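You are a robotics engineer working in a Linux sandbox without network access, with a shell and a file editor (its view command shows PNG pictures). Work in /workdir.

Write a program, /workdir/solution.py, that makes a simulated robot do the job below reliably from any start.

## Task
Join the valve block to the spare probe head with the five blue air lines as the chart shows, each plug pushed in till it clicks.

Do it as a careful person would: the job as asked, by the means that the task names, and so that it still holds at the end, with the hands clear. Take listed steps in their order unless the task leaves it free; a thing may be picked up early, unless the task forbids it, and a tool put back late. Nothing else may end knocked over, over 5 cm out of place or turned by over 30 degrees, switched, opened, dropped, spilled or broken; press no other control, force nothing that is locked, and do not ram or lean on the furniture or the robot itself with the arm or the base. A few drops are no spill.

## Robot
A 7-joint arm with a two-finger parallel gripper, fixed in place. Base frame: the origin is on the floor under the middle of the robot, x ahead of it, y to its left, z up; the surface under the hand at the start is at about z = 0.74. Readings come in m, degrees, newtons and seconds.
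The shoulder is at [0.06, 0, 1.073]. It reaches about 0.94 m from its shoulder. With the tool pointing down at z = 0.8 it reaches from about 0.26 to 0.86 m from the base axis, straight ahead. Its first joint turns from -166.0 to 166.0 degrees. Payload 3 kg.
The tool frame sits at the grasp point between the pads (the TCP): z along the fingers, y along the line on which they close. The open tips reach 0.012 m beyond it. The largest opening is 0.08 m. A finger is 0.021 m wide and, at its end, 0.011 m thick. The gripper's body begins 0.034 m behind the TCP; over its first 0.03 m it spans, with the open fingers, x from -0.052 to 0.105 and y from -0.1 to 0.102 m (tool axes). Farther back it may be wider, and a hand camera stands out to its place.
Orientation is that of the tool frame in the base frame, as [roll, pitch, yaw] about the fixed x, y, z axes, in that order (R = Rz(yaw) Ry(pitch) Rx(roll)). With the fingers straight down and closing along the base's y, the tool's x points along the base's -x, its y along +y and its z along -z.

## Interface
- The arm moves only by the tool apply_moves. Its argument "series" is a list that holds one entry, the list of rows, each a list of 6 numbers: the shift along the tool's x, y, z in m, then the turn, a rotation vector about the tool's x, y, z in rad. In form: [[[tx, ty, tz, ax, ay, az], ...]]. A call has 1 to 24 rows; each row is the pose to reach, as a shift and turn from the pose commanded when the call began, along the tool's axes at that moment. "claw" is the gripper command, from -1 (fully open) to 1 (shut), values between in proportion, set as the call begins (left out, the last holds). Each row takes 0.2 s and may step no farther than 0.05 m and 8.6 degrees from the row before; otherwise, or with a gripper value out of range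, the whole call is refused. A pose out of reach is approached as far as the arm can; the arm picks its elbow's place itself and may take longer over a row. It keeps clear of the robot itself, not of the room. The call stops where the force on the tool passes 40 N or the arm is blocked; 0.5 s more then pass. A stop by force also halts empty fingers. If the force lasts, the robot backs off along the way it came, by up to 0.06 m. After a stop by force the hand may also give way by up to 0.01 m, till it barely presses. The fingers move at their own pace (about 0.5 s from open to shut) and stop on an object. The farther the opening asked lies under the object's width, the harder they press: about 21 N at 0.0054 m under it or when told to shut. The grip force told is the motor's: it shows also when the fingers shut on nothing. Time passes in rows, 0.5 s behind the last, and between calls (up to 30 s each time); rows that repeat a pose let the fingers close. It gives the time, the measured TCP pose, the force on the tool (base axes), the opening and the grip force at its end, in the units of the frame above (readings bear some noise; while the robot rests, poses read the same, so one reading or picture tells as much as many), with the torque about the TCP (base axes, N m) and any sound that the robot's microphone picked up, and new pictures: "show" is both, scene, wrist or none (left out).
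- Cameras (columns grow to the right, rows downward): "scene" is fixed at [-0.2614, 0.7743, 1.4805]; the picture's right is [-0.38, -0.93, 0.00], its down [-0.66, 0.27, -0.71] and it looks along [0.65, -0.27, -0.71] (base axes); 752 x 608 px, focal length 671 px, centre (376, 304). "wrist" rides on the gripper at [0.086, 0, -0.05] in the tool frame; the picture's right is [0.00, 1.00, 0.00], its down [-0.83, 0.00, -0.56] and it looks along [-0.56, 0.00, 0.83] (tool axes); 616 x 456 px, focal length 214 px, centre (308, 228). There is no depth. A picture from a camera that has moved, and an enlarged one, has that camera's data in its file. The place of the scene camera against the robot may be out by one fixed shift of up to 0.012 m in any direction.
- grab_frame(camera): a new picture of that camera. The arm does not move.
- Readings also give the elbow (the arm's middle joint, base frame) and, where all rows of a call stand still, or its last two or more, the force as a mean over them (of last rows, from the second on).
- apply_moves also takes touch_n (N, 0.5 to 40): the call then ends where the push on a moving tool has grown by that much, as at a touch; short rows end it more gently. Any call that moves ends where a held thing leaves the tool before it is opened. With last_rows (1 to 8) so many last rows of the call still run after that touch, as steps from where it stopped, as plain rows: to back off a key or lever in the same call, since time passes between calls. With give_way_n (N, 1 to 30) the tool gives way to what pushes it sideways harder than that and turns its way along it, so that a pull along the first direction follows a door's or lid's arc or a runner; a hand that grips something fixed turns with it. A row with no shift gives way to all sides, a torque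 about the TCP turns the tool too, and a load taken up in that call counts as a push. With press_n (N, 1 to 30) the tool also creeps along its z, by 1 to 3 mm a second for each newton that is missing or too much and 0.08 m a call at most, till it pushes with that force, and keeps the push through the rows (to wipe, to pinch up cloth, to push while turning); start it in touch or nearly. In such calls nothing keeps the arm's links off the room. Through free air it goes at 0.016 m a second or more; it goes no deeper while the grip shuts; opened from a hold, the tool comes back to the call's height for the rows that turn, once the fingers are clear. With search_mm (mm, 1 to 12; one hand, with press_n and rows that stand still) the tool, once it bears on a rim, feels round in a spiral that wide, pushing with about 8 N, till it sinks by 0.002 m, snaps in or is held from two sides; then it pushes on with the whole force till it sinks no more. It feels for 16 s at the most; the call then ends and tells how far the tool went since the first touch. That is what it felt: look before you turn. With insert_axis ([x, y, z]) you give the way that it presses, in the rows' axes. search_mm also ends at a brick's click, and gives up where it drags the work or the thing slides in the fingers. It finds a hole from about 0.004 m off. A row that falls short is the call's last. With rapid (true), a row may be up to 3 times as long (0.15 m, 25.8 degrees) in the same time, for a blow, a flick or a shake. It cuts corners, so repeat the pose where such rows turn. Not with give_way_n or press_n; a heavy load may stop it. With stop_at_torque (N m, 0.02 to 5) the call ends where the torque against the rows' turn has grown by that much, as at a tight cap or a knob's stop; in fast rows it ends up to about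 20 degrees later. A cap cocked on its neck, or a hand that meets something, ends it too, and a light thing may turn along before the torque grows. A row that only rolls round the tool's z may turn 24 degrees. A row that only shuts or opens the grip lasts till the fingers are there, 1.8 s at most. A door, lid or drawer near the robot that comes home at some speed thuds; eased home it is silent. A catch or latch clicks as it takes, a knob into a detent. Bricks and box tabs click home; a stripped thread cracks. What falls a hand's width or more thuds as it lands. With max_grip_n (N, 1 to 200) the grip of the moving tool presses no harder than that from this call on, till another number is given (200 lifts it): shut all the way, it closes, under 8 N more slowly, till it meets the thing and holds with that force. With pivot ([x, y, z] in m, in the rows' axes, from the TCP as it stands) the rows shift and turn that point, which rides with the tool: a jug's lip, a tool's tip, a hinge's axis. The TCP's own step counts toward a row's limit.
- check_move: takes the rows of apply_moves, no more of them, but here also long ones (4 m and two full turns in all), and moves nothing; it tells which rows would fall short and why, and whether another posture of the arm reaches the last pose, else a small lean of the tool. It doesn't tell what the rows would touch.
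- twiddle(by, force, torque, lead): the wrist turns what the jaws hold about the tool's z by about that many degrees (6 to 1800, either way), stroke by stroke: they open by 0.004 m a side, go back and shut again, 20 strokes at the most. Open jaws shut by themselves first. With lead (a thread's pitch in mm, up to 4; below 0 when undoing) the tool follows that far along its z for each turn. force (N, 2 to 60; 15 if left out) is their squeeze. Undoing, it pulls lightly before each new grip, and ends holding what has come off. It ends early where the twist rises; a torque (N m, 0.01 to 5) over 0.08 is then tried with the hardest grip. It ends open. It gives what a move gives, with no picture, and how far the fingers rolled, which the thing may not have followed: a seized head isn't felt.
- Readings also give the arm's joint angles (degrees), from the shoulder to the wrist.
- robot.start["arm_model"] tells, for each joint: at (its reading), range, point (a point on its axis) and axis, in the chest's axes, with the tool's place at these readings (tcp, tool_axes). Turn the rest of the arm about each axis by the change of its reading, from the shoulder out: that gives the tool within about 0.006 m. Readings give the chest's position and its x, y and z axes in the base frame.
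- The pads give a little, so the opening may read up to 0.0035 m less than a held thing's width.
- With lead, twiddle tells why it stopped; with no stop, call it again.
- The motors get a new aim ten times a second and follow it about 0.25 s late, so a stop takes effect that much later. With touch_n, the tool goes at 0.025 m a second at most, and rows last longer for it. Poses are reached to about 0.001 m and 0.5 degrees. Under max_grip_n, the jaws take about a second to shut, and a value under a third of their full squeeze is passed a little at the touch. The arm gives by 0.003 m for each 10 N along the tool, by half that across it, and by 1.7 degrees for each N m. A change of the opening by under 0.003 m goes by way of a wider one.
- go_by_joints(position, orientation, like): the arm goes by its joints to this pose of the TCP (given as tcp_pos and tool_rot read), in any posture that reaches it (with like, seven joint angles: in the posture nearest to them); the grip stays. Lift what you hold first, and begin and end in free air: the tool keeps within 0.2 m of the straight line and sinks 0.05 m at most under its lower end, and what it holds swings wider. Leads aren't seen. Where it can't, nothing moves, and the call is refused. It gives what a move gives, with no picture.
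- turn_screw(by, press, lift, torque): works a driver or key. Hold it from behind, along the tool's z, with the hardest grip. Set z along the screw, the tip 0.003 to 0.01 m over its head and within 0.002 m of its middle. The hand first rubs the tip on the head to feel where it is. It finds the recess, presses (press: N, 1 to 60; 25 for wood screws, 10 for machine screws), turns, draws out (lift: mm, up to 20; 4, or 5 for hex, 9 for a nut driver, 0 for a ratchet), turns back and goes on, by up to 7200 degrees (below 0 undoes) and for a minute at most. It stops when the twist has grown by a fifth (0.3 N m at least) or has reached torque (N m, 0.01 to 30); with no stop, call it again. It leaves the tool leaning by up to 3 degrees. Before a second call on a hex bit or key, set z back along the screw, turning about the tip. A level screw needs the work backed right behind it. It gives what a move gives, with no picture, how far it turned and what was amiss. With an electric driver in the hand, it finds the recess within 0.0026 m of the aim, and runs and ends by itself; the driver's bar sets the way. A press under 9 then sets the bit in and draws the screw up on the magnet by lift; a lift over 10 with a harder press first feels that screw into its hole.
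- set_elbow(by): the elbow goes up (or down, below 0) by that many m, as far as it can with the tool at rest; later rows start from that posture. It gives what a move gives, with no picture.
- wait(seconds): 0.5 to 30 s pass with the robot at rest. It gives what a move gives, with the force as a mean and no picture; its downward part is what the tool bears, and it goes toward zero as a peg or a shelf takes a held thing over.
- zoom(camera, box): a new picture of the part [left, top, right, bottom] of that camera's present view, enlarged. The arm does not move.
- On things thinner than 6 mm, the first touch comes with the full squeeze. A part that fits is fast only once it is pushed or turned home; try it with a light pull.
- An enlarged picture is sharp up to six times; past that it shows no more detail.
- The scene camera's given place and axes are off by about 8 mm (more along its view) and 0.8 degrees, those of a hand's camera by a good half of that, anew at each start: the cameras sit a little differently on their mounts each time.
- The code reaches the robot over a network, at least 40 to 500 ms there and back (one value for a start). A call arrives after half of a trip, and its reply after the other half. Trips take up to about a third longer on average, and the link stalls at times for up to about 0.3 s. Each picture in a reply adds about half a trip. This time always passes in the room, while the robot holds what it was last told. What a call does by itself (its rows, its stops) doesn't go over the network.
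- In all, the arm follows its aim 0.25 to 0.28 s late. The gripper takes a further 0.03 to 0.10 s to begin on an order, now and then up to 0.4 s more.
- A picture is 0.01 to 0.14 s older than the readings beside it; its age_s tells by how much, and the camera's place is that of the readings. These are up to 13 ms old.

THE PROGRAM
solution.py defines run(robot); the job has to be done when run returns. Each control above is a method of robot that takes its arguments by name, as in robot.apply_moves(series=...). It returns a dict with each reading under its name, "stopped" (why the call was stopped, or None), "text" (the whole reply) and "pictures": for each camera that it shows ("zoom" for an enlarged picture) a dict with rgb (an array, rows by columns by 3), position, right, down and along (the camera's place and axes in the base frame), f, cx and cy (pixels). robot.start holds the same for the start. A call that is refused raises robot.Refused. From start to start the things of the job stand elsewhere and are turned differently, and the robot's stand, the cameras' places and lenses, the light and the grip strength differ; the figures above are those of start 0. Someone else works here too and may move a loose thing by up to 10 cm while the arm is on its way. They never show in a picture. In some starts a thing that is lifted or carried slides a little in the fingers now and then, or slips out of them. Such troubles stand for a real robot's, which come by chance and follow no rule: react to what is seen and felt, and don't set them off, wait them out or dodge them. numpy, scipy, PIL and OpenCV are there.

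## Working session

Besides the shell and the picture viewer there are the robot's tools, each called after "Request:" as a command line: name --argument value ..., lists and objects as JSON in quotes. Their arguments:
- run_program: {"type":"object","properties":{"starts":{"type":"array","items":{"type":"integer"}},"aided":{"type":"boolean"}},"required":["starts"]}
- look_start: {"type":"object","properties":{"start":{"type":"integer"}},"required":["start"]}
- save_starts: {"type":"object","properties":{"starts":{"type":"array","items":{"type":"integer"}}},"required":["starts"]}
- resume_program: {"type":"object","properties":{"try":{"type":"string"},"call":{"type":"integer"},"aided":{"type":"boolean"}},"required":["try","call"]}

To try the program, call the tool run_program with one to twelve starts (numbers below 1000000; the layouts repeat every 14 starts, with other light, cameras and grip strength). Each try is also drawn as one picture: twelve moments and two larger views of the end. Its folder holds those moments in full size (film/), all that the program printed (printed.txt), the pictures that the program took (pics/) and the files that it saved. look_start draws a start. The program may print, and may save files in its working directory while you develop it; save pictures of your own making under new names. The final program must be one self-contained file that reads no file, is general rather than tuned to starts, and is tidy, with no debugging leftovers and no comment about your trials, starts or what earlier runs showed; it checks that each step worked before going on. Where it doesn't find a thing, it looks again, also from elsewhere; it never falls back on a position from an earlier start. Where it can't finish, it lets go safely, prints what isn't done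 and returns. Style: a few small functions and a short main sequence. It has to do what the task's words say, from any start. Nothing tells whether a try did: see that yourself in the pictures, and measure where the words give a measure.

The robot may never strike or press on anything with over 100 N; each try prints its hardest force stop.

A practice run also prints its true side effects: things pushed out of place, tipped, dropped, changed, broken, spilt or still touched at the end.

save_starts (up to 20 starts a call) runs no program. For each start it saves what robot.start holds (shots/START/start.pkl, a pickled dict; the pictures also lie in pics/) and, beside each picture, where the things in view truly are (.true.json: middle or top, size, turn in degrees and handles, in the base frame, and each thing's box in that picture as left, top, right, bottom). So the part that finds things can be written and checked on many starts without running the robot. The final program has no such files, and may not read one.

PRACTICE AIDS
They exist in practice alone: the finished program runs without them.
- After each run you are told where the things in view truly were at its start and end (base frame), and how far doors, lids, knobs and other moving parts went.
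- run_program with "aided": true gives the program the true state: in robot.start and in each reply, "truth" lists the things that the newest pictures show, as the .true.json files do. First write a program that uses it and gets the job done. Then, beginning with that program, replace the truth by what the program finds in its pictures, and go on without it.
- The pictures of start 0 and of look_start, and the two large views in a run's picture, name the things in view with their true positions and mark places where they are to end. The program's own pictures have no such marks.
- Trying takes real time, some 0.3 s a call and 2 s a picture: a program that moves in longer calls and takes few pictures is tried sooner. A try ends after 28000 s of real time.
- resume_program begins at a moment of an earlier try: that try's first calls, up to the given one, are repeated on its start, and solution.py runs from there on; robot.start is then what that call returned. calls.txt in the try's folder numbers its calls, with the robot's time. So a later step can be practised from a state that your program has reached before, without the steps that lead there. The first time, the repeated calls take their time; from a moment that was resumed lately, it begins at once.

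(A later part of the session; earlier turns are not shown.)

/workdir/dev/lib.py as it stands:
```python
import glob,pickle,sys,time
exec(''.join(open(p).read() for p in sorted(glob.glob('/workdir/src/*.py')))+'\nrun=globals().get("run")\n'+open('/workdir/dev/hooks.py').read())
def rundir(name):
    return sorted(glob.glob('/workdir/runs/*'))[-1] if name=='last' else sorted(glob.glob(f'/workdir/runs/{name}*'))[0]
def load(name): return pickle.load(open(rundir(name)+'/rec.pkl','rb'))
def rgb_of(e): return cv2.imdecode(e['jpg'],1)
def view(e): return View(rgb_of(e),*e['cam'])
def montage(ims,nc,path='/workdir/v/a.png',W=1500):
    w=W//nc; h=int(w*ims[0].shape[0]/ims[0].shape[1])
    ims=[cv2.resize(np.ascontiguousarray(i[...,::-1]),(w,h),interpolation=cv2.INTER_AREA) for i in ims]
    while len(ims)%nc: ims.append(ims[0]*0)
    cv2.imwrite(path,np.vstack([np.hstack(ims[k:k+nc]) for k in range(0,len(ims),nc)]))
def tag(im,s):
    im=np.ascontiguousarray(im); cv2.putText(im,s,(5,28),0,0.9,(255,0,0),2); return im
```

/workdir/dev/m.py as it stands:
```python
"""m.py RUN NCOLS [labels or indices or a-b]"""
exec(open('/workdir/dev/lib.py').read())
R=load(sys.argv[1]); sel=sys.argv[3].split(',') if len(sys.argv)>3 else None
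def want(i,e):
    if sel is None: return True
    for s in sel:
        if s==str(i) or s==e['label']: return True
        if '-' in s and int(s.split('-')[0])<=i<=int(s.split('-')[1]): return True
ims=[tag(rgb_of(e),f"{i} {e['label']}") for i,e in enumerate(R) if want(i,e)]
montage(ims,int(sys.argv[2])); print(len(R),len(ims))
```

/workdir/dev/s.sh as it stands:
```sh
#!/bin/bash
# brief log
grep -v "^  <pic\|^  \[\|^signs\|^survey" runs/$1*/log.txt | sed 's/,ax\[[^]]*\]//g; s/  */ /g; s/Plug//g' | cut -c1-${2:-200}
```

```bash
cd /workdir && ls runs && ls runs/010_start0 && cat runs/010_start0/log.txt | cut -c1-230 | head -150
```

```text
002_start0
003_start0
004_start0
005_start0
006_start0
007_start2
008_start0
008_start11
008_start3
008_start6
009_start10
010_start0
010_start10
010_start2
010_start3
calls.txt
film
film.png
log.txt
pics
printed.txt
rec.pkl
solution.py
  [4 find_bench] [ -0.3  -2.7 241.8] [-90   4   0] miss 2.6 0.1 F [-0.6 -0.4  0.7] gap 80.2 q [56, 39, 11, 74, -6, 71, 22] el 1.27
  <pic 0 find_bench>
  [8 find_bench] [-10.7  37.6 210.6] [-135    9    0] miss 1.6 0.2 F [-0.2 -0.6 -0.2] gap 80.2 q [58, 48, 6, 63, 4, 74, 61] el 1.22
  <pic 1 find_bench>
  [11 find_bench] [ -0.9 -34.1 208.8] [-90 -14   0] miss 2.8 0.3 F [-0.4  0.7 -0.2] gap 80.2 q [58, 25, 8, 107, -14, 36, 30] el 1.33
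  <pic 2 find_bench>
  [14 find_bench] [ 13.4  38.7 210.8] [-45   9   0] miss 3.3 0.3 F [ 0.1 -0.3  0. ] gap 80.2 q [55, 51, 14, 58, -15, 81, -22] el 1.21
  <pic 3 find_bench>
  [16 find_bench] [  6.4  43.7 210.6] [-70  13   0] miss 7.8 20.4 F [-0.1  0.5 -0.4] gap 80.2 q [60, 67, 10, 28, -9, 98, -1] el 1.12 out of reach, approached as far as the arm can: row 4 (row 4: the arm is stretched; short by 0.00
  <pic 4 find_bench>
calibrate 39 0.97 [  5.7   2.7   1.3   2.1 -10.3  -0.6  -9.1   3.4   0.1 102.7  -9.    3.3   0.2 151.6]
  [20 read_chart] [ 19.8 -21.9 300.9] [-90 -24   0] miss 2.5 0.2 F [ 1.1 -0.   0. ] gap 80.2 q [62, 17, 3, 108, -15, 34, 30] el 1.35
  <pic 5 read_chart>
  <pic 6 read_chart>
digits [2 4 1 5 3] [0.98 0.99 0.99 0.99 0.99] [0.79 0.6  0.7  0.72 0.78]
  [24 survey] [ -0.5 -68.3 212.7] [-90  16   0] miss 1.0 0.2 F [-0.4  0.  -0.3] gap 80.2 q [58, 35, 9, 84, 0, 77, 21] el 1.28
  [25 raise_elbow] [ -0.3 -68.2 212.8] [-90  16   0] miss 0.9 0.2 F [-0.1 -0.7 -1.1] gap 80.2 q [58, 35, 9, 84, 0, 77, 21] el 1.28 out of reach, approached as far as the arm can: row 1
  <pic 7 halves>
  <pic 8 halves>
  [29 survey] [ -0.9  38.9 222.4] [-90  12   0] miss 4.1 0.2 F [-0.4  0.6  0. ] gap 80.2 q [60, 66, 7, 28, -2, 98, 19] el 1.13
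  <pic 9 halves>
  <pic 10 halves>
survey Plug([ 226.  -212.     6.5],az-10,ax[ 0.98 -0.17  0.  ],s0.99) Plug([117.  -93.    6.5],az0,ax[1. 0. 0.],s0.99) Plug([101.  -44.    6.5],az0,ax[1. 0. 0.],s0.99) Plug([ 167.  -232.     6.5],az0,ax[1. 0. 0.],s0.98) Plug([ 121
choose Plug([ 226.  -212.     6.5],az-10,ax[ 0.98 -0.17  0.  ],s0.99) [  0.226   -0.212    0.0167 -10.      45.       0.    ] 6.2699
  [40 close_look] [ 194.6 -138.3  118. ] [-10  34   0] miss 3.2 0.4 F [-0.5 -0.4  0.3] gap 26.1 q [51, 26, 7, 117, -41, 60, -38] el 1.32
  <pic 11 close_look>
  [42 close_look] [ 226.8 -210.2   68.4] [-10  45   0] miss 2.6 0.3 F [ 0.3 -0.   0. ] gap 26.1 q [54, 26, 5, 128, -51, 61, -26] el 1.32
  <pic 12 close_look>
close Plug([ 225.  -213.     6.5],az-10,ax[ 0.98 -0.17  0.  ],s1.00) Plug([ 225.  -213.     6.5],az-10,ax[ 0.98 -0.17  0.  ],s1.00) Plug([ 224.3 -212.9    6.1],az-8,ax[ 0.99 -0.14 -0.01],s0.91)
  [45 pick_up] [ 224.6 -211.8   27.5] [-8 44  0] miss 2.1 0.3 F [-0.1  0.6 -0.3] gap 26.1 q [54, 32, 4, 126, -54, 57, -24] el 1.3
  [48 pick_up] [ 223.9 -213.3   17. ] [-8 44  0] miss 0.7 0.3 F [-0.6 -0.3 -0.3] gap 26.1 q [54, 33, 4, 126, -55, 56, -23] el 1.29
  [49 pick_up] [ 223.7 -213.1   17.3] [-8 44  0] miss 0.8 0.3 F [-0.1  0.3  0.6] gap 10.5 q [54, 33, 4, 126, -55, 56, -23] el 1.29
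  [51 pick_up] [ 224.1 -213.    47.1] [-8 44  0] miss 0.4 0.2 F [-0.4 -0.2  0.2] gap 10.5 q [54, 29, 5, 128, -53, 58, -25] el 1.31
  <pic 13 in_hand>
held (along 0.7 up -11.2 y -0.0 pitch 0.1 s 1.00) seen (along 1.3 up -11.8 y -0.1 pitch -0.8 s 0.75)
  [57 plug_valve] [  -2.  -151.7  384. ] [-8 45  0] miss 2.8 0.2 F [-0.1 -0.2  0.6] gap 10.5 q [70, 24, 14, 81, -36, 110, -44] el 1.33
lay Plug([ 113.4 -199.2    6.5],az-85,ax[ 0.09 -1.    0.  ],s1.00)
  [62 plug_valve] [  52.2 -248.5  384.9] [-155   45    0] miss 1.9 0.1 F [-0.5 -0.1  0.2] gap 10.5 q [54, -9, -2, 125, 42, 83, 59] el 1.4
  [65 plug_valve] [  52.3 -248.8  384.9] [-155   45    0] miss 2.0 0.1 F [-0.1  0.  -0.4] gap 10.5 q [54, -9, -2, 125, 42, 83, 59] el 1.4
  [70 plug_valve] [ 74.8 -44.8 160.7] [-115   10    0] miss 0.9 0.3 F [-0.1  0.4  0.1] gap 10.7 q [62, 33, -5, 95, 10, 60, 32] el 1.29
  [73 insert] [93.6 -8.4 79.5] [-115  -45    0] miss 3.4 0.4 F [-0.1  0.2  0. ] gap 10.7 q [105, 56, -50, 114, -18, -4, 80] el 1.21
  <pic 14 in_hand>
held (along 0.7 up -11.2 y -0.0 pitch 0.1 s 1.00) seen (along 2.0 up -12.3 y 0.3 pitch 7.4 s 0.79)
  [76 push_home] [ 92.2 -10.   70.8] [-115  -45    0] miss 1.5 0.3 F [0.6 0.8 0. ] gap 10.7 q [105, 57, -50, 114, -18, -5, 80] el 1.2
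  [78 push_home] [ 91.9 -10.8  63.7] [-115  -45    0] miss 8.1 0.3 F [ 1.3  0.7 -2.9] gap 10.7 q [105, 58, -50, 114, -17, -5, 80] el 1.19 stopped in row 6: touch
  [92 push_home] [ 92.1 -11.1  57.2] [-114  -45   -1] miss 6.5 1.8 F [-1.2 -1.2  7.4] gap 10.7 q [105, 60, -50, 114, -16, -8, 79] el 1.19 the tool went since the first touch: [0.0004, -0.0007, -0.0054] heard: snap stopped in row 6
found [ 0.865  -0.9307 -8.4419]
  [93 push_home] [ 92.2 -11.3  57.1] [-114  -46   -1] miss 3.9 0.4 F [-0.1 -0.1  6.7] gap 10.7 q [105, 60, -50, 114, -16, -9, 79] el 1.18
  [95 push_home] [ 92.1 -10.7  56. ] [-114  -46   -1] miss 6.4 0.4 F [ 1.1 -6.  13.7] gap 10.7 q [105, 60, -50, 114, -16, -9, 79] el 1.18
pushed [ 0.795  -0.577  -9.6419]
  [97 insert] [ 92.1 -10.6  56.1] [-114  -45    0] miss 0.6 0.2 F [-0.8 -4.5  2.1] gap 10.7 q [105, 60, -50, 114, -16, -8, 79] el 1.18
  [99 insert] [ 92.1 -10.7  56.2] [-114  -45   -1] miss 0.4 0.1 F [-0.1 -0.1 -0.1] gap 26.0 q [105, 60, -50, 114, -16, -8, 79] el 1.18
  [102 insert] [ 76.9 -41.   73.9] [-115  -45    0] miss 1.2 0.3 F [-0.1  0.6  0.2] gap 26.0 q [112, 56, -52, 120, -15, -6, 80] el 1.2
  [105 insert] [ 64.7 -68.9 176. ] [-115  -15    0] miss 1.7 0.2 F [0.  0.4 0.5] gap 26.0 q [82, 23, -20, 117, -6, 30, 48] el 1.33
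  [107 survey] [ -0.5 -68.6 212.2] [-90  16   0] miss 1.2 0.1 F [0.  0.  0.1] gap 80.0 q [69, 35, -5, 84, 8, 77, 16] el 1.29
  [108 raise_elbow] [ -0.6 -68.6 212.3] [-90  16   0] miss 1.1 0.1 F [-0.4  0.1  0.4] gap 80.0 q [69, 35, -5, 84, 8, 77, 16] el 1.29 out of reach, approached as far as the arm can: row 1
  <pic 15 halves>
  <pic 16 halves>
  <pic 17 halves>
  <pic 18 halves>
survey Plug([101.  -44.    6.5],az0,ax[1. 0. 0.],s1.00) Plug([ 167.  -232.     6.5],az0,ax[1. 0. 0.],s0.99) Plug([117.  -94.    6.5],az0,ax[1. 0. 0.],s0.96) Plug([-198.  -147.     6.5],az170,ax[-0.98  0.17  0.  ],s0.61) Plug([-152
signs Plug([101.  -44.    6.5],az0,ax[1. 0. 0.],s1.00) False False False
signs Plug([ 167.  -232.     6.5],az0,ax[1. 0. 0.],s0.99) False False False
signs Plug([117.  -94.    6.5],az0,ax[1. 0. 0.],s0.96) False False False
signs Plug([ 103.  -188.     6.5],az-140,ax[-0.77 -0.64  0.  ],s0.51) True True False
signs Plug([ 127.  -167.     6.5],az-10,ax[ 0.98 -0.17  0.  ],s0.36) False False False
signs Plug([ 103.  -188.     6.5],az-140,ax[-0.77 -0.64  0.  ],s0.51) True True False
choose Plug([ 103.  -188.     6.5],az-140,ax[-0.77 -0.64  0.  ],s0.51) [   0.103    -0.188     0.0167 -140.       45.        0.    ] 9.084
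  [119 close_look] [  93.6 -106.3  115.5] [-140   34    0] miss 2.9 0.1 F [-0.6 -0.3 -1. ] gap 26.1 q [59, 35, -9, 101, 35, 70, 36] el 1.29
  <pic 19 close_look>
  [121 close_look] [ 101.2 -188.4   66.1] [-140   45    0] miss 1.9 0.2 F [0.2 0.1 0.1] gap 26.1 q [56, 34, -7, 114, 42, 70, 26] el 1.29
  <pic 20 close_look>
close Plug([ 107.  -189.     6.5],az-120,ax[-0.5  -0.87  0.  ],s0.69) Plug([ 106.  -187.     6.5],az-120,ax[-0.5  -0.87  0.  ],s0.83) Plug([ 105.  -187.3    8.9],az-123,ax[-0.53 -0.82 -0.2 ],s0.70)
  [124 pick_up] [ 102.9 -188.8   27.8] [-123   34    0] miss 1.1 0.2 F [-0.6  0.1  0.4] gap 26.1 q [62, 37, -8, 113, 30, 61, 20] el 1.28
  [127 pick_up] [ 104.8 -189.1   20.2] [-123   34    0] miss 1.9 0.2 F [0.8 0.1 0.3] gap 26.1 q [61, 38, -8, 113, 31, 60, 19] el 1.27
  [129 pick_up] [ 104.8 -189.1   20.5] [-123   34    0] miss 2.0 0.2 F [ 0.1 -0.3  1.1] gap 10.7 q [61, 38, -8, 113, 31, 60, 19] el 1.27
  [130 pick_up] [ 105.2 -190.1   49.4] [-123   34    0] miss 1.7 0.2 F [ 0.9 -0.5 -0.8] gap 10.8 q [61, 34, -8, 114, 29, 62, 20] el 1.29
  <pic 21 in_hand>
held (along 0.6 up -11.7 y 0.0 pitch -0.2 s 1.00) seen (along 1.8 up -15.1 y 0.3 pitch 0.9 s 0.90)
  [136 plug_probe] [-15.9  35.  202.7] [-105  -45    0] miss 1.1 0.2 F [ 0.6 -0.2 -0.1] gap 10.8 q [101, 43, -42, 102, -22, 10, 67] el 1.26
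  [139 insert] [ -1.3  82.7 153.6] [-105  -45    0] miss 2.0 0.2 F [-0.1 -0.3  0.3] gap 10.8 q [92, 52, -36, 90, -19, 10, 64] el 1.21
  <pic 22 in_hand>
held (along 0.6 up -11.7 y 0.0 pitch -0.2 s 1.00) seen (along 2.7 up -11.5 y 0.3 pitch 14.4 s 0.66)
  [141 push_home] [ -2.   83.2 145.2] [-105  -45    0] miss 1.3 0.2 F [ 0.   0.4 -1.3] gap 10.8 q [92, 54, -36, 90, -18, 9, 65] el 1.2
  [143 push_home] [ -2.  83. 143.] [-105  -45    0] miss 11.4 0.2 F [-0.6 -1.1  0.2] gap 10.8 q [92, 54, -36, 90, -18, 9, 65] el 1.21 stopped in row 3: touch
  [149 push_home] [ -3.2  85.  136.8] [-106  -46    0] miss 6.6 0.8 F [ 0.7 -0.2  7.5] gap 10.5 q [92, 56, -37, 89, -18, 9, 66] el 1.2 the tool went since the first touch: [0.0003, 0.0019, -0.0057] stopped in row 6: it sank and be
found [-0.1334  1.3168 -4.9097]
  [151 push_home] [ -3.1  84.9 136.7] [-106  -46   -1] miss 3.9 0.3 F [ 1.1 -1.6  5.6] gap 10.5 q [93, 56, -38, 89, -18, 8, 67] el 1.2
  [153 push_home] [ -3.2  85.3 136.4] [-106  -46   -1] miss 7.2 0.5 F [ 1.6 -2.4 12. ] gap 10.5 q [93, 56, -38, 89, -18, 8, 67] el 1.2
  [155 push_home] [ -2.9  85.9 133.1] [-106  -46   -1] miss 7.2 0.4 F [ 2.5 -3.3 13. ] gap 10.9 q [93, 57, -38, 89, -18, 8, 67] el 1.19 heard: snap
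pushed [ 0.0804  2.2357 -8.6097]
  [156 insert] [ -3.1  86.  133.1] [-106  -46    0] miss 1.2 0.1 F [ 3.  -3.7  3.2] gap 10.9 q [92, 56, -37, 88, -18, 9, 66] el 1.19
  [159 insert] [ -3.2  86.3 133.3] [-106  -46    0] miss 1.4 0.2 F [-0.3 -0.2 -0.2] gap 26.0 q [92, 56, -37, 88, -18, 9, 66] el 1.19
  [162 insert] [-13.1  49.4 148.2] [-105  -45    0] miss 2.8 0.3 F [-0.5  0.4  0.3] gap 26.0 q [98, 51, -40, 98, -19, 7, 67] el 1.23
  [164 insert] [-20.   20.4 248. ] [-105  -15    0] miss 2.8 0.2 F [ 0.6 -1.3 -0.4] gap 26.0 q [77, 34, -13, 87, -2, 48, 38] el 1.29
  [166 run] [   2.9 -129.8  297.5] [-90  -5   0] miss 3.8 0.2 F [-1.3 -0.6  0.7] gap 26.0 q [76, 8, -8, 115, -1, 53, 24] el 1.38
  <pic 23 done>
  <pic 24 run>
  [169 survey] [ -0.8 -69.8 211.3] [-90  16   0] miss 2.2 0.1 F [-0.4  0.4  0.3] gap 79.9 q [71, 35, -8, 84, 10, 77, 15] el 1.29
  [170 raise_elbow] [ -0.7 -69.9 211.8] [-90  16   0] miss 1.6 0.1 F [-0.1 -0.2  0.3] gap 79.9 q [71, 35, -8, 84, 10, 77, 15] el 1.29 out of reach, approached as far as the arm can: row 1
  <pic 25 halves>
  <pic 26 halves>
  <pic 27 halves>
  <pic 28 halves>
survey Plug([117.  -93.    6.5],az0,ax[1. 0. 0.],s1.00) Plug([101.  -43.    6.5],az0,ax[1. 0. 0.],s0.98) Plug([ 167.  -232.     6.5],az0,ax[1. 0. 0.],s0.98) Plug([ 120.  -166.     6.5],az-10,ax[ 0.98 -0.17  0.  ],s0.89) Plug([-152
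choose Plug([ 167.  -232.     6.5],az0,ax[1. 0. 0.],s0.98) [ 0.167  -0.232   0.0167  0.     45.      0.    ] 6.4392
  [180 close_look] [ 125.4 -160.5  117.6] [ 0 34  0] miss 2.2 0.1 F [-0.8  0.3  0.3] gap 25.8 q [71, 24, -5, 121, -37, 55, -42] el 1.33
  <pic 29 close_look>
  [183 close_look] [ 166.4 -232.    68.3] [ 0 45  0] miss 1.7 0.2 F [-0.4 -0.7 -0.8] gap 25.8 q [73, 24, -7, 132, -48, 56, -29] el 1.33
  <pic 30 close_look>
close Plug([ 165.  -232.     6.5],az0,ax[1. 0. 0.],s0.91) Plug([ 166.  -232.     6.5],az0,ax[1. 0. 0.],s0.96) Plug([ 166.  -233.4    5.8],az-2,ax[ 1.   -0.03 -0.01],s0.84)
  [186 pick_up] [ 166.  -232.5   26. ] [-2 44  0] miss 0.9 0.1 F [-0.9  0.6 -0.2] gap 25.8 q [75, 31, -8, 129, -47, 52, -26] el 1.3
  [188 pick_up] [ 166.2 -232.5   17.9] [-2 44  0] miss 1.5 0.1 F [-0.2 -0.8 -0.1] gap 25.8 q [75, 32, -8, 129, -48, 51, -25] el 1.3
  [190 pick_up] [ 166.2 -232.5   18. ] [-2 44  0] miss 1.4 0.1 F [ 0.  -0.3  0.1] gap 10.9 q [75, 32, -8, 129, -48, 51, -25] el 1.3
  [192 pick_up] [ 166.1 -233.7   47.8] [-2 44  0] miss 1.0 0.1 F [-0.1  0.1  0.3] gap 10.9 q [74, 28, -8, 131, -47, 54, -27] el 1.32
  <pic 31 in_hand>
held (along -0.0 up -12.3 y 0.0 pitch 0.0 s 1.00) seen (along 0.1 up -12.0 y -0.3 pitch -6.5 s 0.50)
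  [198 plug_valve] [  -1.4 -148.6  385.3] [-2 45  0] miss 2.0 0.2 F [-0.4 -0.4 -0.9] gap 10.9 q [83, 21, -1, 85, -34, 103, -51] el 1.34
lay Plug([  84.5 -206.8    6.5],az-80,ax[ 0.17 -0.98  0.  ],s1.00)
  [203 plug_valve] [  26.5 -259.2  384.6] [-150   45    0] miss 0.7 0.2 F [ 0.4 -0.4 -0.1] gap 10.7 q [73, -9, -17, 124, 40, 83, 60] el 1.4
  [206 plug_valve] [  26.6 -259.1  384.5] [-150   45    0] miss 0.7 0.3 F [ 0.   0.1 -0.5] gap 10.7 q [73, -9, -17, 124, 40, 83, 60] el 1.4
  [211 plug_valve] [ 31.6 -44.8 161.2] [-110   10    0] miss 2.6 0.2 F [ 0.4 -0.8 -0.4] gap 10.7 q [77, 37, -19, 91, 19, 63, 26] el 1.28
  [214 insert] [ 44.4 -12.1  76.3] [-110  -45    0] miss 1.0 0.1 F [ 0.5 -0.6  0.4] gap 10.7 q [109, 58, -47, 113, 6, -5, 58] el 1.19
  <pic 32 in_hand>
held (along -0.0 up -12.3 y 0.0 pitch 0.0 s 1.00) seen (along 0.8 up -12.8 y 0.0 pitch 6.1 s 0.65)
  [217 push_home] [ 44.1 -11.   69. ] [-110  -45    0] miss 0.6 0.2 F [-0.4  0.5 -0.5] gap 10.7 q [109, 59, -47, 112, 6, -6, 58] el 1.19
  [219 push_home] [ 44.  -11.2  62.7] [-110  -45    0] miss 7.8 0.2 F [ 0.9 -0.4  0.8] gap 10.6 q [108, 60, -46, 112, 6, -6, 58] el 1.18 stopped in row 6: touch
  [232 push_home] [ 44.4 -11.8  56.4] [-109  -45    0] miss 6.3 0.5 F [-1.  -1.9  7.5] gap 10.7 q [108, 61, -46, 112, 7, -7, 57] el 1.18 the tool went since the first touch: [0.0001, -0.0007, -0.0049] heard: snap stopped in row 6:
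found [ 0.6021 -0.232  -8.5362]
  [234 push_home] [ 44.4 -11.5  56.3] [-110  -46    0] miss 3.9 0.3 F [-0.2 -2.9  7.5] gap 10.7 q [108, 61, -46, 112, 7, -8, 58] el 1.17
pushed [ 0.6026  0.0508 -8.6362]
  [235 insert] [ 44.4 -11.5  56.3] [-109  -46    0] miss 0.7 0.2 F [-0.3 -0.2  2.2] gap 10.7 q [108, 61, -46, 112, 7, -7, 57] el 1.18
  [237 insert] [ 44.6 -11.3  55.4] [-109  -46    0] miss 0.6 0.2 F [-0.2  0.2  0.6] gap 25.7 q [108, 61, -46, 112, 7, -7, 58] el 1.17
  [240 insert] [ 30.8 -43.2  73.6] [-110  -45    0] miss 1.6 0.2 F [-1.1 -0.5  0.3] gap 25.7 q [115, 58, -49, 118, 9, -6, 58] el 1.19
  [243 insert] [ 21.7 -72.5 173. ] [-110  -15    0] miss 0.9 0.2 F [0.5 0.8 0.7] gap 25.7 q [98, 27, -32, 116, 7, 30, 38] el 1.32
  [245 survey] [ -0.3 -69.6 213.1] [-90  16   0] miss 0.7 0.2 F [ 0.   0.  -0.3] gap 79.7 q [80, 36, -20, 84, 16, 78, 12] el 1.28
  [246 raise_elbow] [ -0.5 -69.5 213.1] [-90  16   0] miss 0.6 0.3 F [ 0.1 -0.3  0. ] gap 79.7 q [80, 36, -20, 84, 16, 78, 12] el 1.28 out of reach, approached as far as the arm can: row 1
  <pic 33 halves>
  <pic 34 halves>
  <pic 35 halves>
  <pic 36 halves>
survey Plug([101.  -44.    6.5],az0,ax[1. 0. 0.],s0.99) Plug([ 121.  -165.     6.5],az0,ax[1. 0. 0.],s0.92) Plug([  76.  -185.     6.5],az-110,ax[-0.34 -0.94  0.  ],s0.64) Plug([-198.  -147.     6.5],az170,ax[-0.98  0.17  0.  ],s0
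signs Plug([101.  -44.    6.5],az0,ax[1. 0. 0.],s0.99) False False False
signs Plug([ 121.  -165.     6.5],az0,ax[1. 0. 0.],s0.92) False False False
signs Plug([  76.  -185.     6.5],az-110,ax[-0.34 -0.94  0.  ],s0.64) True True False
signs Plug([-198.  -147.     6.5],az170,ax[-0.98  0.17  0.  ],s0.61) False False False
signs Plug([-218.   -62.     6.5],az-170,ax[-0.98 -0.17  0.  ],s0.59) False False False
signs Plug([122.  -97.    6.5],az-10,ax[ 0.98 -0.17  0.  ],s0.49) False False False
signs Plug([-203.   -96.     6.5],az170,ax[-0.98  0.17  0.  ],s0.41) False False False
signs Plug([  76.  -185.     6.5],az-110,ax[-0.34 -0.94  0.  ],s0.64) True True False
```

View /workdir/v/lay.png

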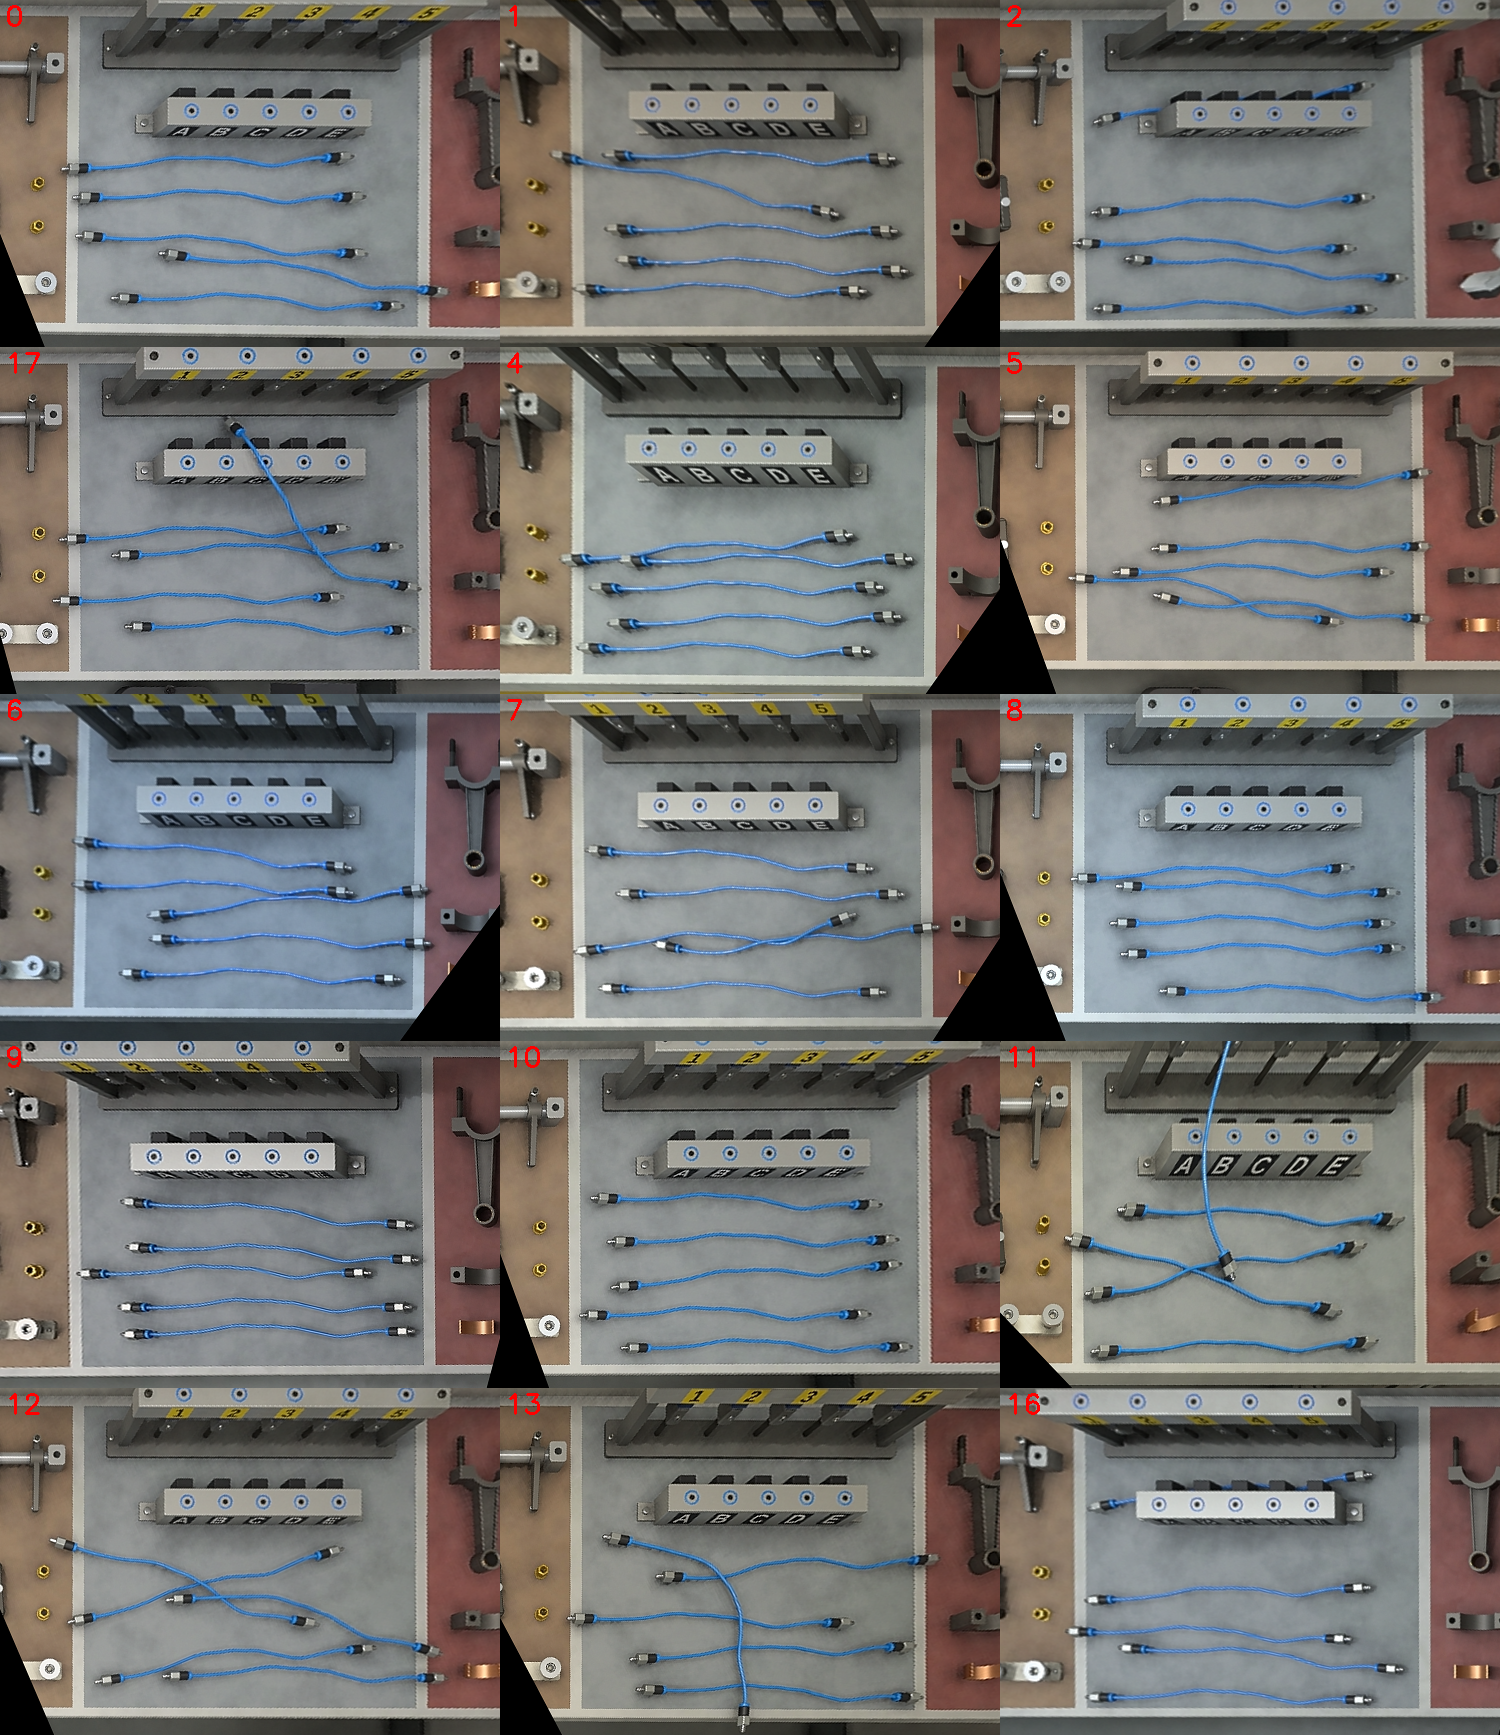

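```bash
cd /workdir && dev/s.sh 010_start10 190 | head -90; python dev/m.py 010_start10 3 done,scene
```

```text
calibrate 40 0.43 [ -2.8 2.3 -2.7 3. -3.3 1.8 2.8 2.2 0.6 145.2 2.7 2.1 0.7 126. ]
digits [2 4 1 5 3] [0.99 0.99 1. 0.97 0.99] [0.81 0.59 0.72 0.75 0.82]
choose ([ 175. -237. 6.5],az0,s0.95) [ 0.175 -0.237 0.0167 0. 45. 0. ] 6.4282
close ([ 176. -237. 6.5],az0,s0.89) ([ 176. -237. 6.5],az0,s0.97) ([ 175. -237.4 6.1],az-1,s0.91)
held (along -0.0 up -11.2 y -0.0 pitch -0.2 s 1.00) seen (along 0.0 up -12.8 y -0.6 pitch 1.4 s 0.88)
lay ([ 123.8 -157.6 6.5],az-80,s1.00)
held (along -0.0 up -11.2 y -0.0 pitch -0.2 s 1.00) seen (along 0.5 up -13.1 y 0.1 pitch 6.5 s 0.79)
found [ 0.9111 -3.2362 -7.7755]
pushed [ 0.9106 -2.9534 -8.4755]
choose ([ 124. -149. 6.5],az-110,s0.73) [ 0.124 -0.149 0.0167 -110. 45. 0. ] 8.4839
close ([ 127. -150. 6.5],az-100,s0.69) ([ 127. -149. 6.5],az-100,s0.83) ([ 125.7 -148.1 7.4],az-106,s0.83)
held (along -0.4 up -11.4 y -0.0 pitch -0.2 s 1.00) seen (along -1.1 up -11.6 y 0.2 pitch -9.5 s 0.62)
held (along -0.4 up -11.4 y -0.0 pitch -0.2 s 1.00) seen (along -0.1 up -12.8 y 0.2 pitch 4.8 s 0.81)
found [ 0.114 -1.6564 -10.0015]
pushed [ -0.1686 -1.7984 -10.2015]
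choose ([ 123. -195. 6.5],az0,s0.99) [ 0.123 -0.195 0.0167 0. 45. 0. ] 6.3791
close ([ 124. -195. 6.5],az0,s0.95) ([ 124. -195. 6.5],az0,s0.92) ([ 122.5 -195.7 5.3],az-1,s0.95)
held (along -0.5 up -12.8 y 0.0 pitch -0.0 s 1.00) seen (along -0.5 up -13.4 y -0.3 pitch -1.7 s 0.99)
lay ([ 64.1 -184.3 6.5],az-85,s1.00)
held (along -0.5 up -12.8 y 0.0 pitch -0.0 s 1.00) seen (along -0.3 up -13.9 y 0.6 pitch 4.0 s 0.70)
found [ 0.631 -1.0729 -8.9375]
pushed [ 0.5605 -1.1437 -9.0375]
choose ([ 63. -172. 6.5],az-110,s0.69) [ 0.063 -0.172 0.0167 -110. 45. 0. ] 10.0321
close ([ 61. -172. 6.5],az-120,s0.88) ([ 63. -172. 6.5],az-110,s0.98) ([ 62.1 -171.2 6.9],az-114,s0.86)
held (along 0.4 up -10.2 y 0.0 pitch 0.2 s 1.00) seen (along 0.7 up -10.9 y 0.8 pitch -6.7 s 0.79)
held (along 0.4 up -10.2 y 0.0 pitch 0.2 s 1.00) seen (along 1.1 up -12.0 y 0.1 pitch 6.9 s 0.74)
found [-0.2229 0.3009 -3.4258]
pushed [-0.3631 -0.2651 -9.2258]
choose ([-155. -155. 6.5],az180,s0.58) [ -0.155 -0.155 0.0167 180. 45. 0. ] 5.8899
close ([-153. -158. 6.5],az-170,s0.97) ([-154. -156. 6.5],az180,s0.98) ([-154.2 -157.2 6. ],az-177,s0.88)
held (along 0.5 up -10.9 y -0.0 pitch -0.0 s 1.00) seen (along 1.0 up -12.8 y 0.5 pitch -7.8 s 0.94)
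lay ([ 33. -187.1 6.5],az-80,s1.00)
held (along 0.5 up -10.9 y -0.0 pitch -0.0 s 1.00) seen (along 1.5 up -12.1 y 0.3 pitch 6.2 s 0.78)
found [-0.0548 -1.2758 -8.1297]
pushed [-0.0542 -1.5586 -8.8297]
choose ([ 18. -177. 6.5],az-120,s0.73) [ 0.018 -0.177 0.0167 -120. 45. 0. ] 10.0835
close ([ 18. -177. 6.5],az-120,s0.97) ([ 18. -178. 6.5],az-120,s0.97) ([ 17.2 -177.6 6.7],az-119,s0.93)
held (along 0.5 up -10.7 y -0.0 pitch -0.0 s 1.00) seen (along -0.1 up -10.5 y 0.4 pitch -7.1 s 0.62)
held (along 0.5 up -10.7 y -0.0 pitch -0.0 s 1.00) seen (along 0.5 up -12.4 y 0.1 pitch 7.0 s 0.76)
found [ 0.0759 -3.5449 -9.2549]
pushed [-0.2069 -3.5455 -9.4549]
choose ([ 159. -100. 6.5],az0,s0.97) [ 0.1654 -0.1 0.0163 180. 20. 0. ] 3.6662
close ([161. -99. 6.5],az0,s1.00) ([ 159. -100. 6.5],az0,s1.00) ([ 159.6 -100.1 4.2],az0,s0.76)
held (along 11.3 up -8.5 y 0.0 pitch -158.3 s 1.00) seen (along 10.7 up -6.9 y 0.1 pitch -161.7 s 0.84)
choose ([139. -54. 6.5],az0,s0.91) [ 0.1475 -0.054 0.0169 180. 40. 0. ] 3.1458
close ([139. -53. 6.5],az0,s0.96) ([138. -53. 6.5],az0,s0.96) ([137.7 -54.1 6.6],az-1,s0.85)
held (along 9.7 up -9.8 y -0.0 pitch -175.6 s 1.00) seen (along 9.6 up -11.2 y 0.4 pitch -177.7 s 0.95)
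choose ([139. -55. 6.5],az0,s0.99) [ 0.1475 -0.055 0.0169 180. 40. 0. ] 3.1646
close ([141. -54. 6.5],az0,s0.96) ([141. -55. 6.5],az0,s0.98) ([139.9 -55.2 7. ],az-1,s0.72)
held (along 9.1 up -9.7 y -0.0 pitch -175.6 s 1.00) seen (along 8.4 up -10.3 y -0.4 pitch -180.1 s 0.91)
choose ([160. -89. 6.5],az10,s0.96) [ 0.1642 -0.0897 0.0188 10. 0. 12. ] 3.1371
close ([160. -89. 6.5],az10,s1.00) ([161. -88. 6.5],az20,s0.40) ([160.1 -89.4 5.3],az9,s0.95)
held (along 7.0 up -12.9 y 0.0 pitch 45.5 s 1.00) seen (along 6.5 up -13.2 y -0.7 pitch 45.1 s 0.52)
choose ([ 34. -186. 6.5],az-90,s0.70) [ 0.034 -0.186 0.0167 -90. 45. 0. ] 6.0682
close ([ 35. -185. 6.5],az-90,s0.69) ([ 35. -186. 6.5],az-90,s0.87) ([ 33.7 -186.2 6.1],az-90,s0.92)
held (along 0.1 up -11.3 y -0.0 pitch 0.0 s 1.00) seen (along 0.0 up -12.3 y 0.2 pitch -1.9 s 0.76)
lay ([ -31.4 -189.3 6.5],az-85,s1.00)
held (along 0.1 up -11.3 y -0.0 pitch 0.0 s 1.00) seen (along 0.4 up -13.3 y 0.3 pitch 5.7 s 0.80)
found [ -0.7385 -2.5012 -10.4077]
pushed [ -1.2339 -2.2901 -10.9077]
choose ([ -43. -181. 6.5],az-130,s0.91) [ -0.043 -0.181 0.0167 -130. 45. 0. ] 10.2741
close ([ -42. -180. 6.5],az-130,s0.92) ([ -42. -181. 6.5],az-130,s1.00) ([ -42. -181.2 6.5],az-128,s0.85)
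held (along 1.1 up -9.6 y -0.0 pitch 0.2 s 1.00) seen (along 1.1 up -11.6 y 0.7 pitch -4.8 s 0.57)
held (along 1.1 up -9.6 y -0.0 pitch 0.2 s 1.00) seen (along 1.5 up -10.6 y 0.3 pitch 0.7 s 0.63)
found [-0.2125 -2.7214 -9.8099]
pushed [ -0.4248 -2.6512 -10.0099]
choose ([143. -55. 6.5],az0,s0.97) [ 0.1515 -0.055 0.0169 180. 40. 0. ] 3.3597
close ([144. -55. 6.5],az0,s1.00) ([143. -56. 6.5],az0,s1.00) ([142.5 -56. 7.3],az-0,s0.75)
held (along 10.5 up -10.5 y 0.0 pitch -175.6 s 1.00) seen (along 10.8 up -11.3 y 0.4 pitch -179.7 s 0.91)
choose ([143. -57. 6.5],az0,s0.98) [ 0.1515 -0.057 0.0169 180. 40. 0. ] 3.4143
close ([145. -56. 6.5],az0,s0.91) ([144. -57. 6.5],az0,s1.00) ([143.6 -56.5 6.6],az3,s0.77)
held (along 9.7 up -9.5 y -0.0 pitch -173.9 s 1.00) seen (along 10.1 up -9.8 y -0.2 pitch -177.4 s 0.94)
choose ([144. -58. 6.5],az0,s0.98) [ 0.1504 -0.058 0.0163 180. 20. 0. ] 3.4134
close ([146. -57. 6.5],az0,s0.99) ([144. -57. 6.5],az0,s1.00) ([144.4 -57.4 6.1],az2,s0.78)
held (along 10.4 up -6.6 y 0.0 pitch -155.0 s 1.00) seen (along 10.8 up -5.2 y -0.1 pitch -157.4 s 0.76)
choose ([145. -59. 6.5],az0,s0.99) [ 0.1514 -0.059 0.0163 180. 20. 0. ] 3.4741
close ([147. -58. 6.5],az0,s0.94) ([146. -59. 6.5],az0,s1.00) ([146.2 -58.8 4.6],az2,s0.77)
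held (along 11.4 up -8.0 y -0.0 pitch -159.2 s 1.00) seen (along 11.3 up -5.5 y -0.3 pitch -157.9 s 0.76)
choose ([146. -57. 6.5],az0,s0.99) [ 0.1524 -0.057 0.0163 180. 20. 0. ] 3.508
close ([147. -57. 6.5],az0,s0.96) ([146. -57. 6.5],az0,s1.00) ([146.1 -57.1 6.4],az3,s0.74)
held (along 10.5 up -6.6 y 0.0 pitch -154.9 s 1.00) seen (along 11.3 up -5.5 y -0.5 pitch -156.9 s 0.76)
choose ([146. -59. 6.5],az0,s0.98) [ 0.1524 -0.059 0.0163 180. 20. 0. ] 3.5111
close ([147. -58. 6.5],az0,s0.93) ([146. -58. 6.5],az0,s1.00) ([146. -58.2 5.6],az2,s0.81)
held (along 10.4 up -6.8 y -0.0 pitch -156.8 s 1.00) seen (along 10.5 up -5.5 y -0.4 pitch -157.9 s 0.76)
choose ([147. -54. 6.5],az0,s1.00) [ 0.1534 -0.054 0.0163 180. 20. 0. ] 3.4046
close ([149. -53. 6.5],az0,s0.89) ([147. -54. 6.5],az0,s1.00) ([148. -53.4 6.2],az3,s0.77)
held (along 8.9 up -6.0 y 0.0 pitch -156.1 s 1.00) seen (along 9.6 up -4.5 y -0.1 pitch -158.2 s 0.76)
158 5
```

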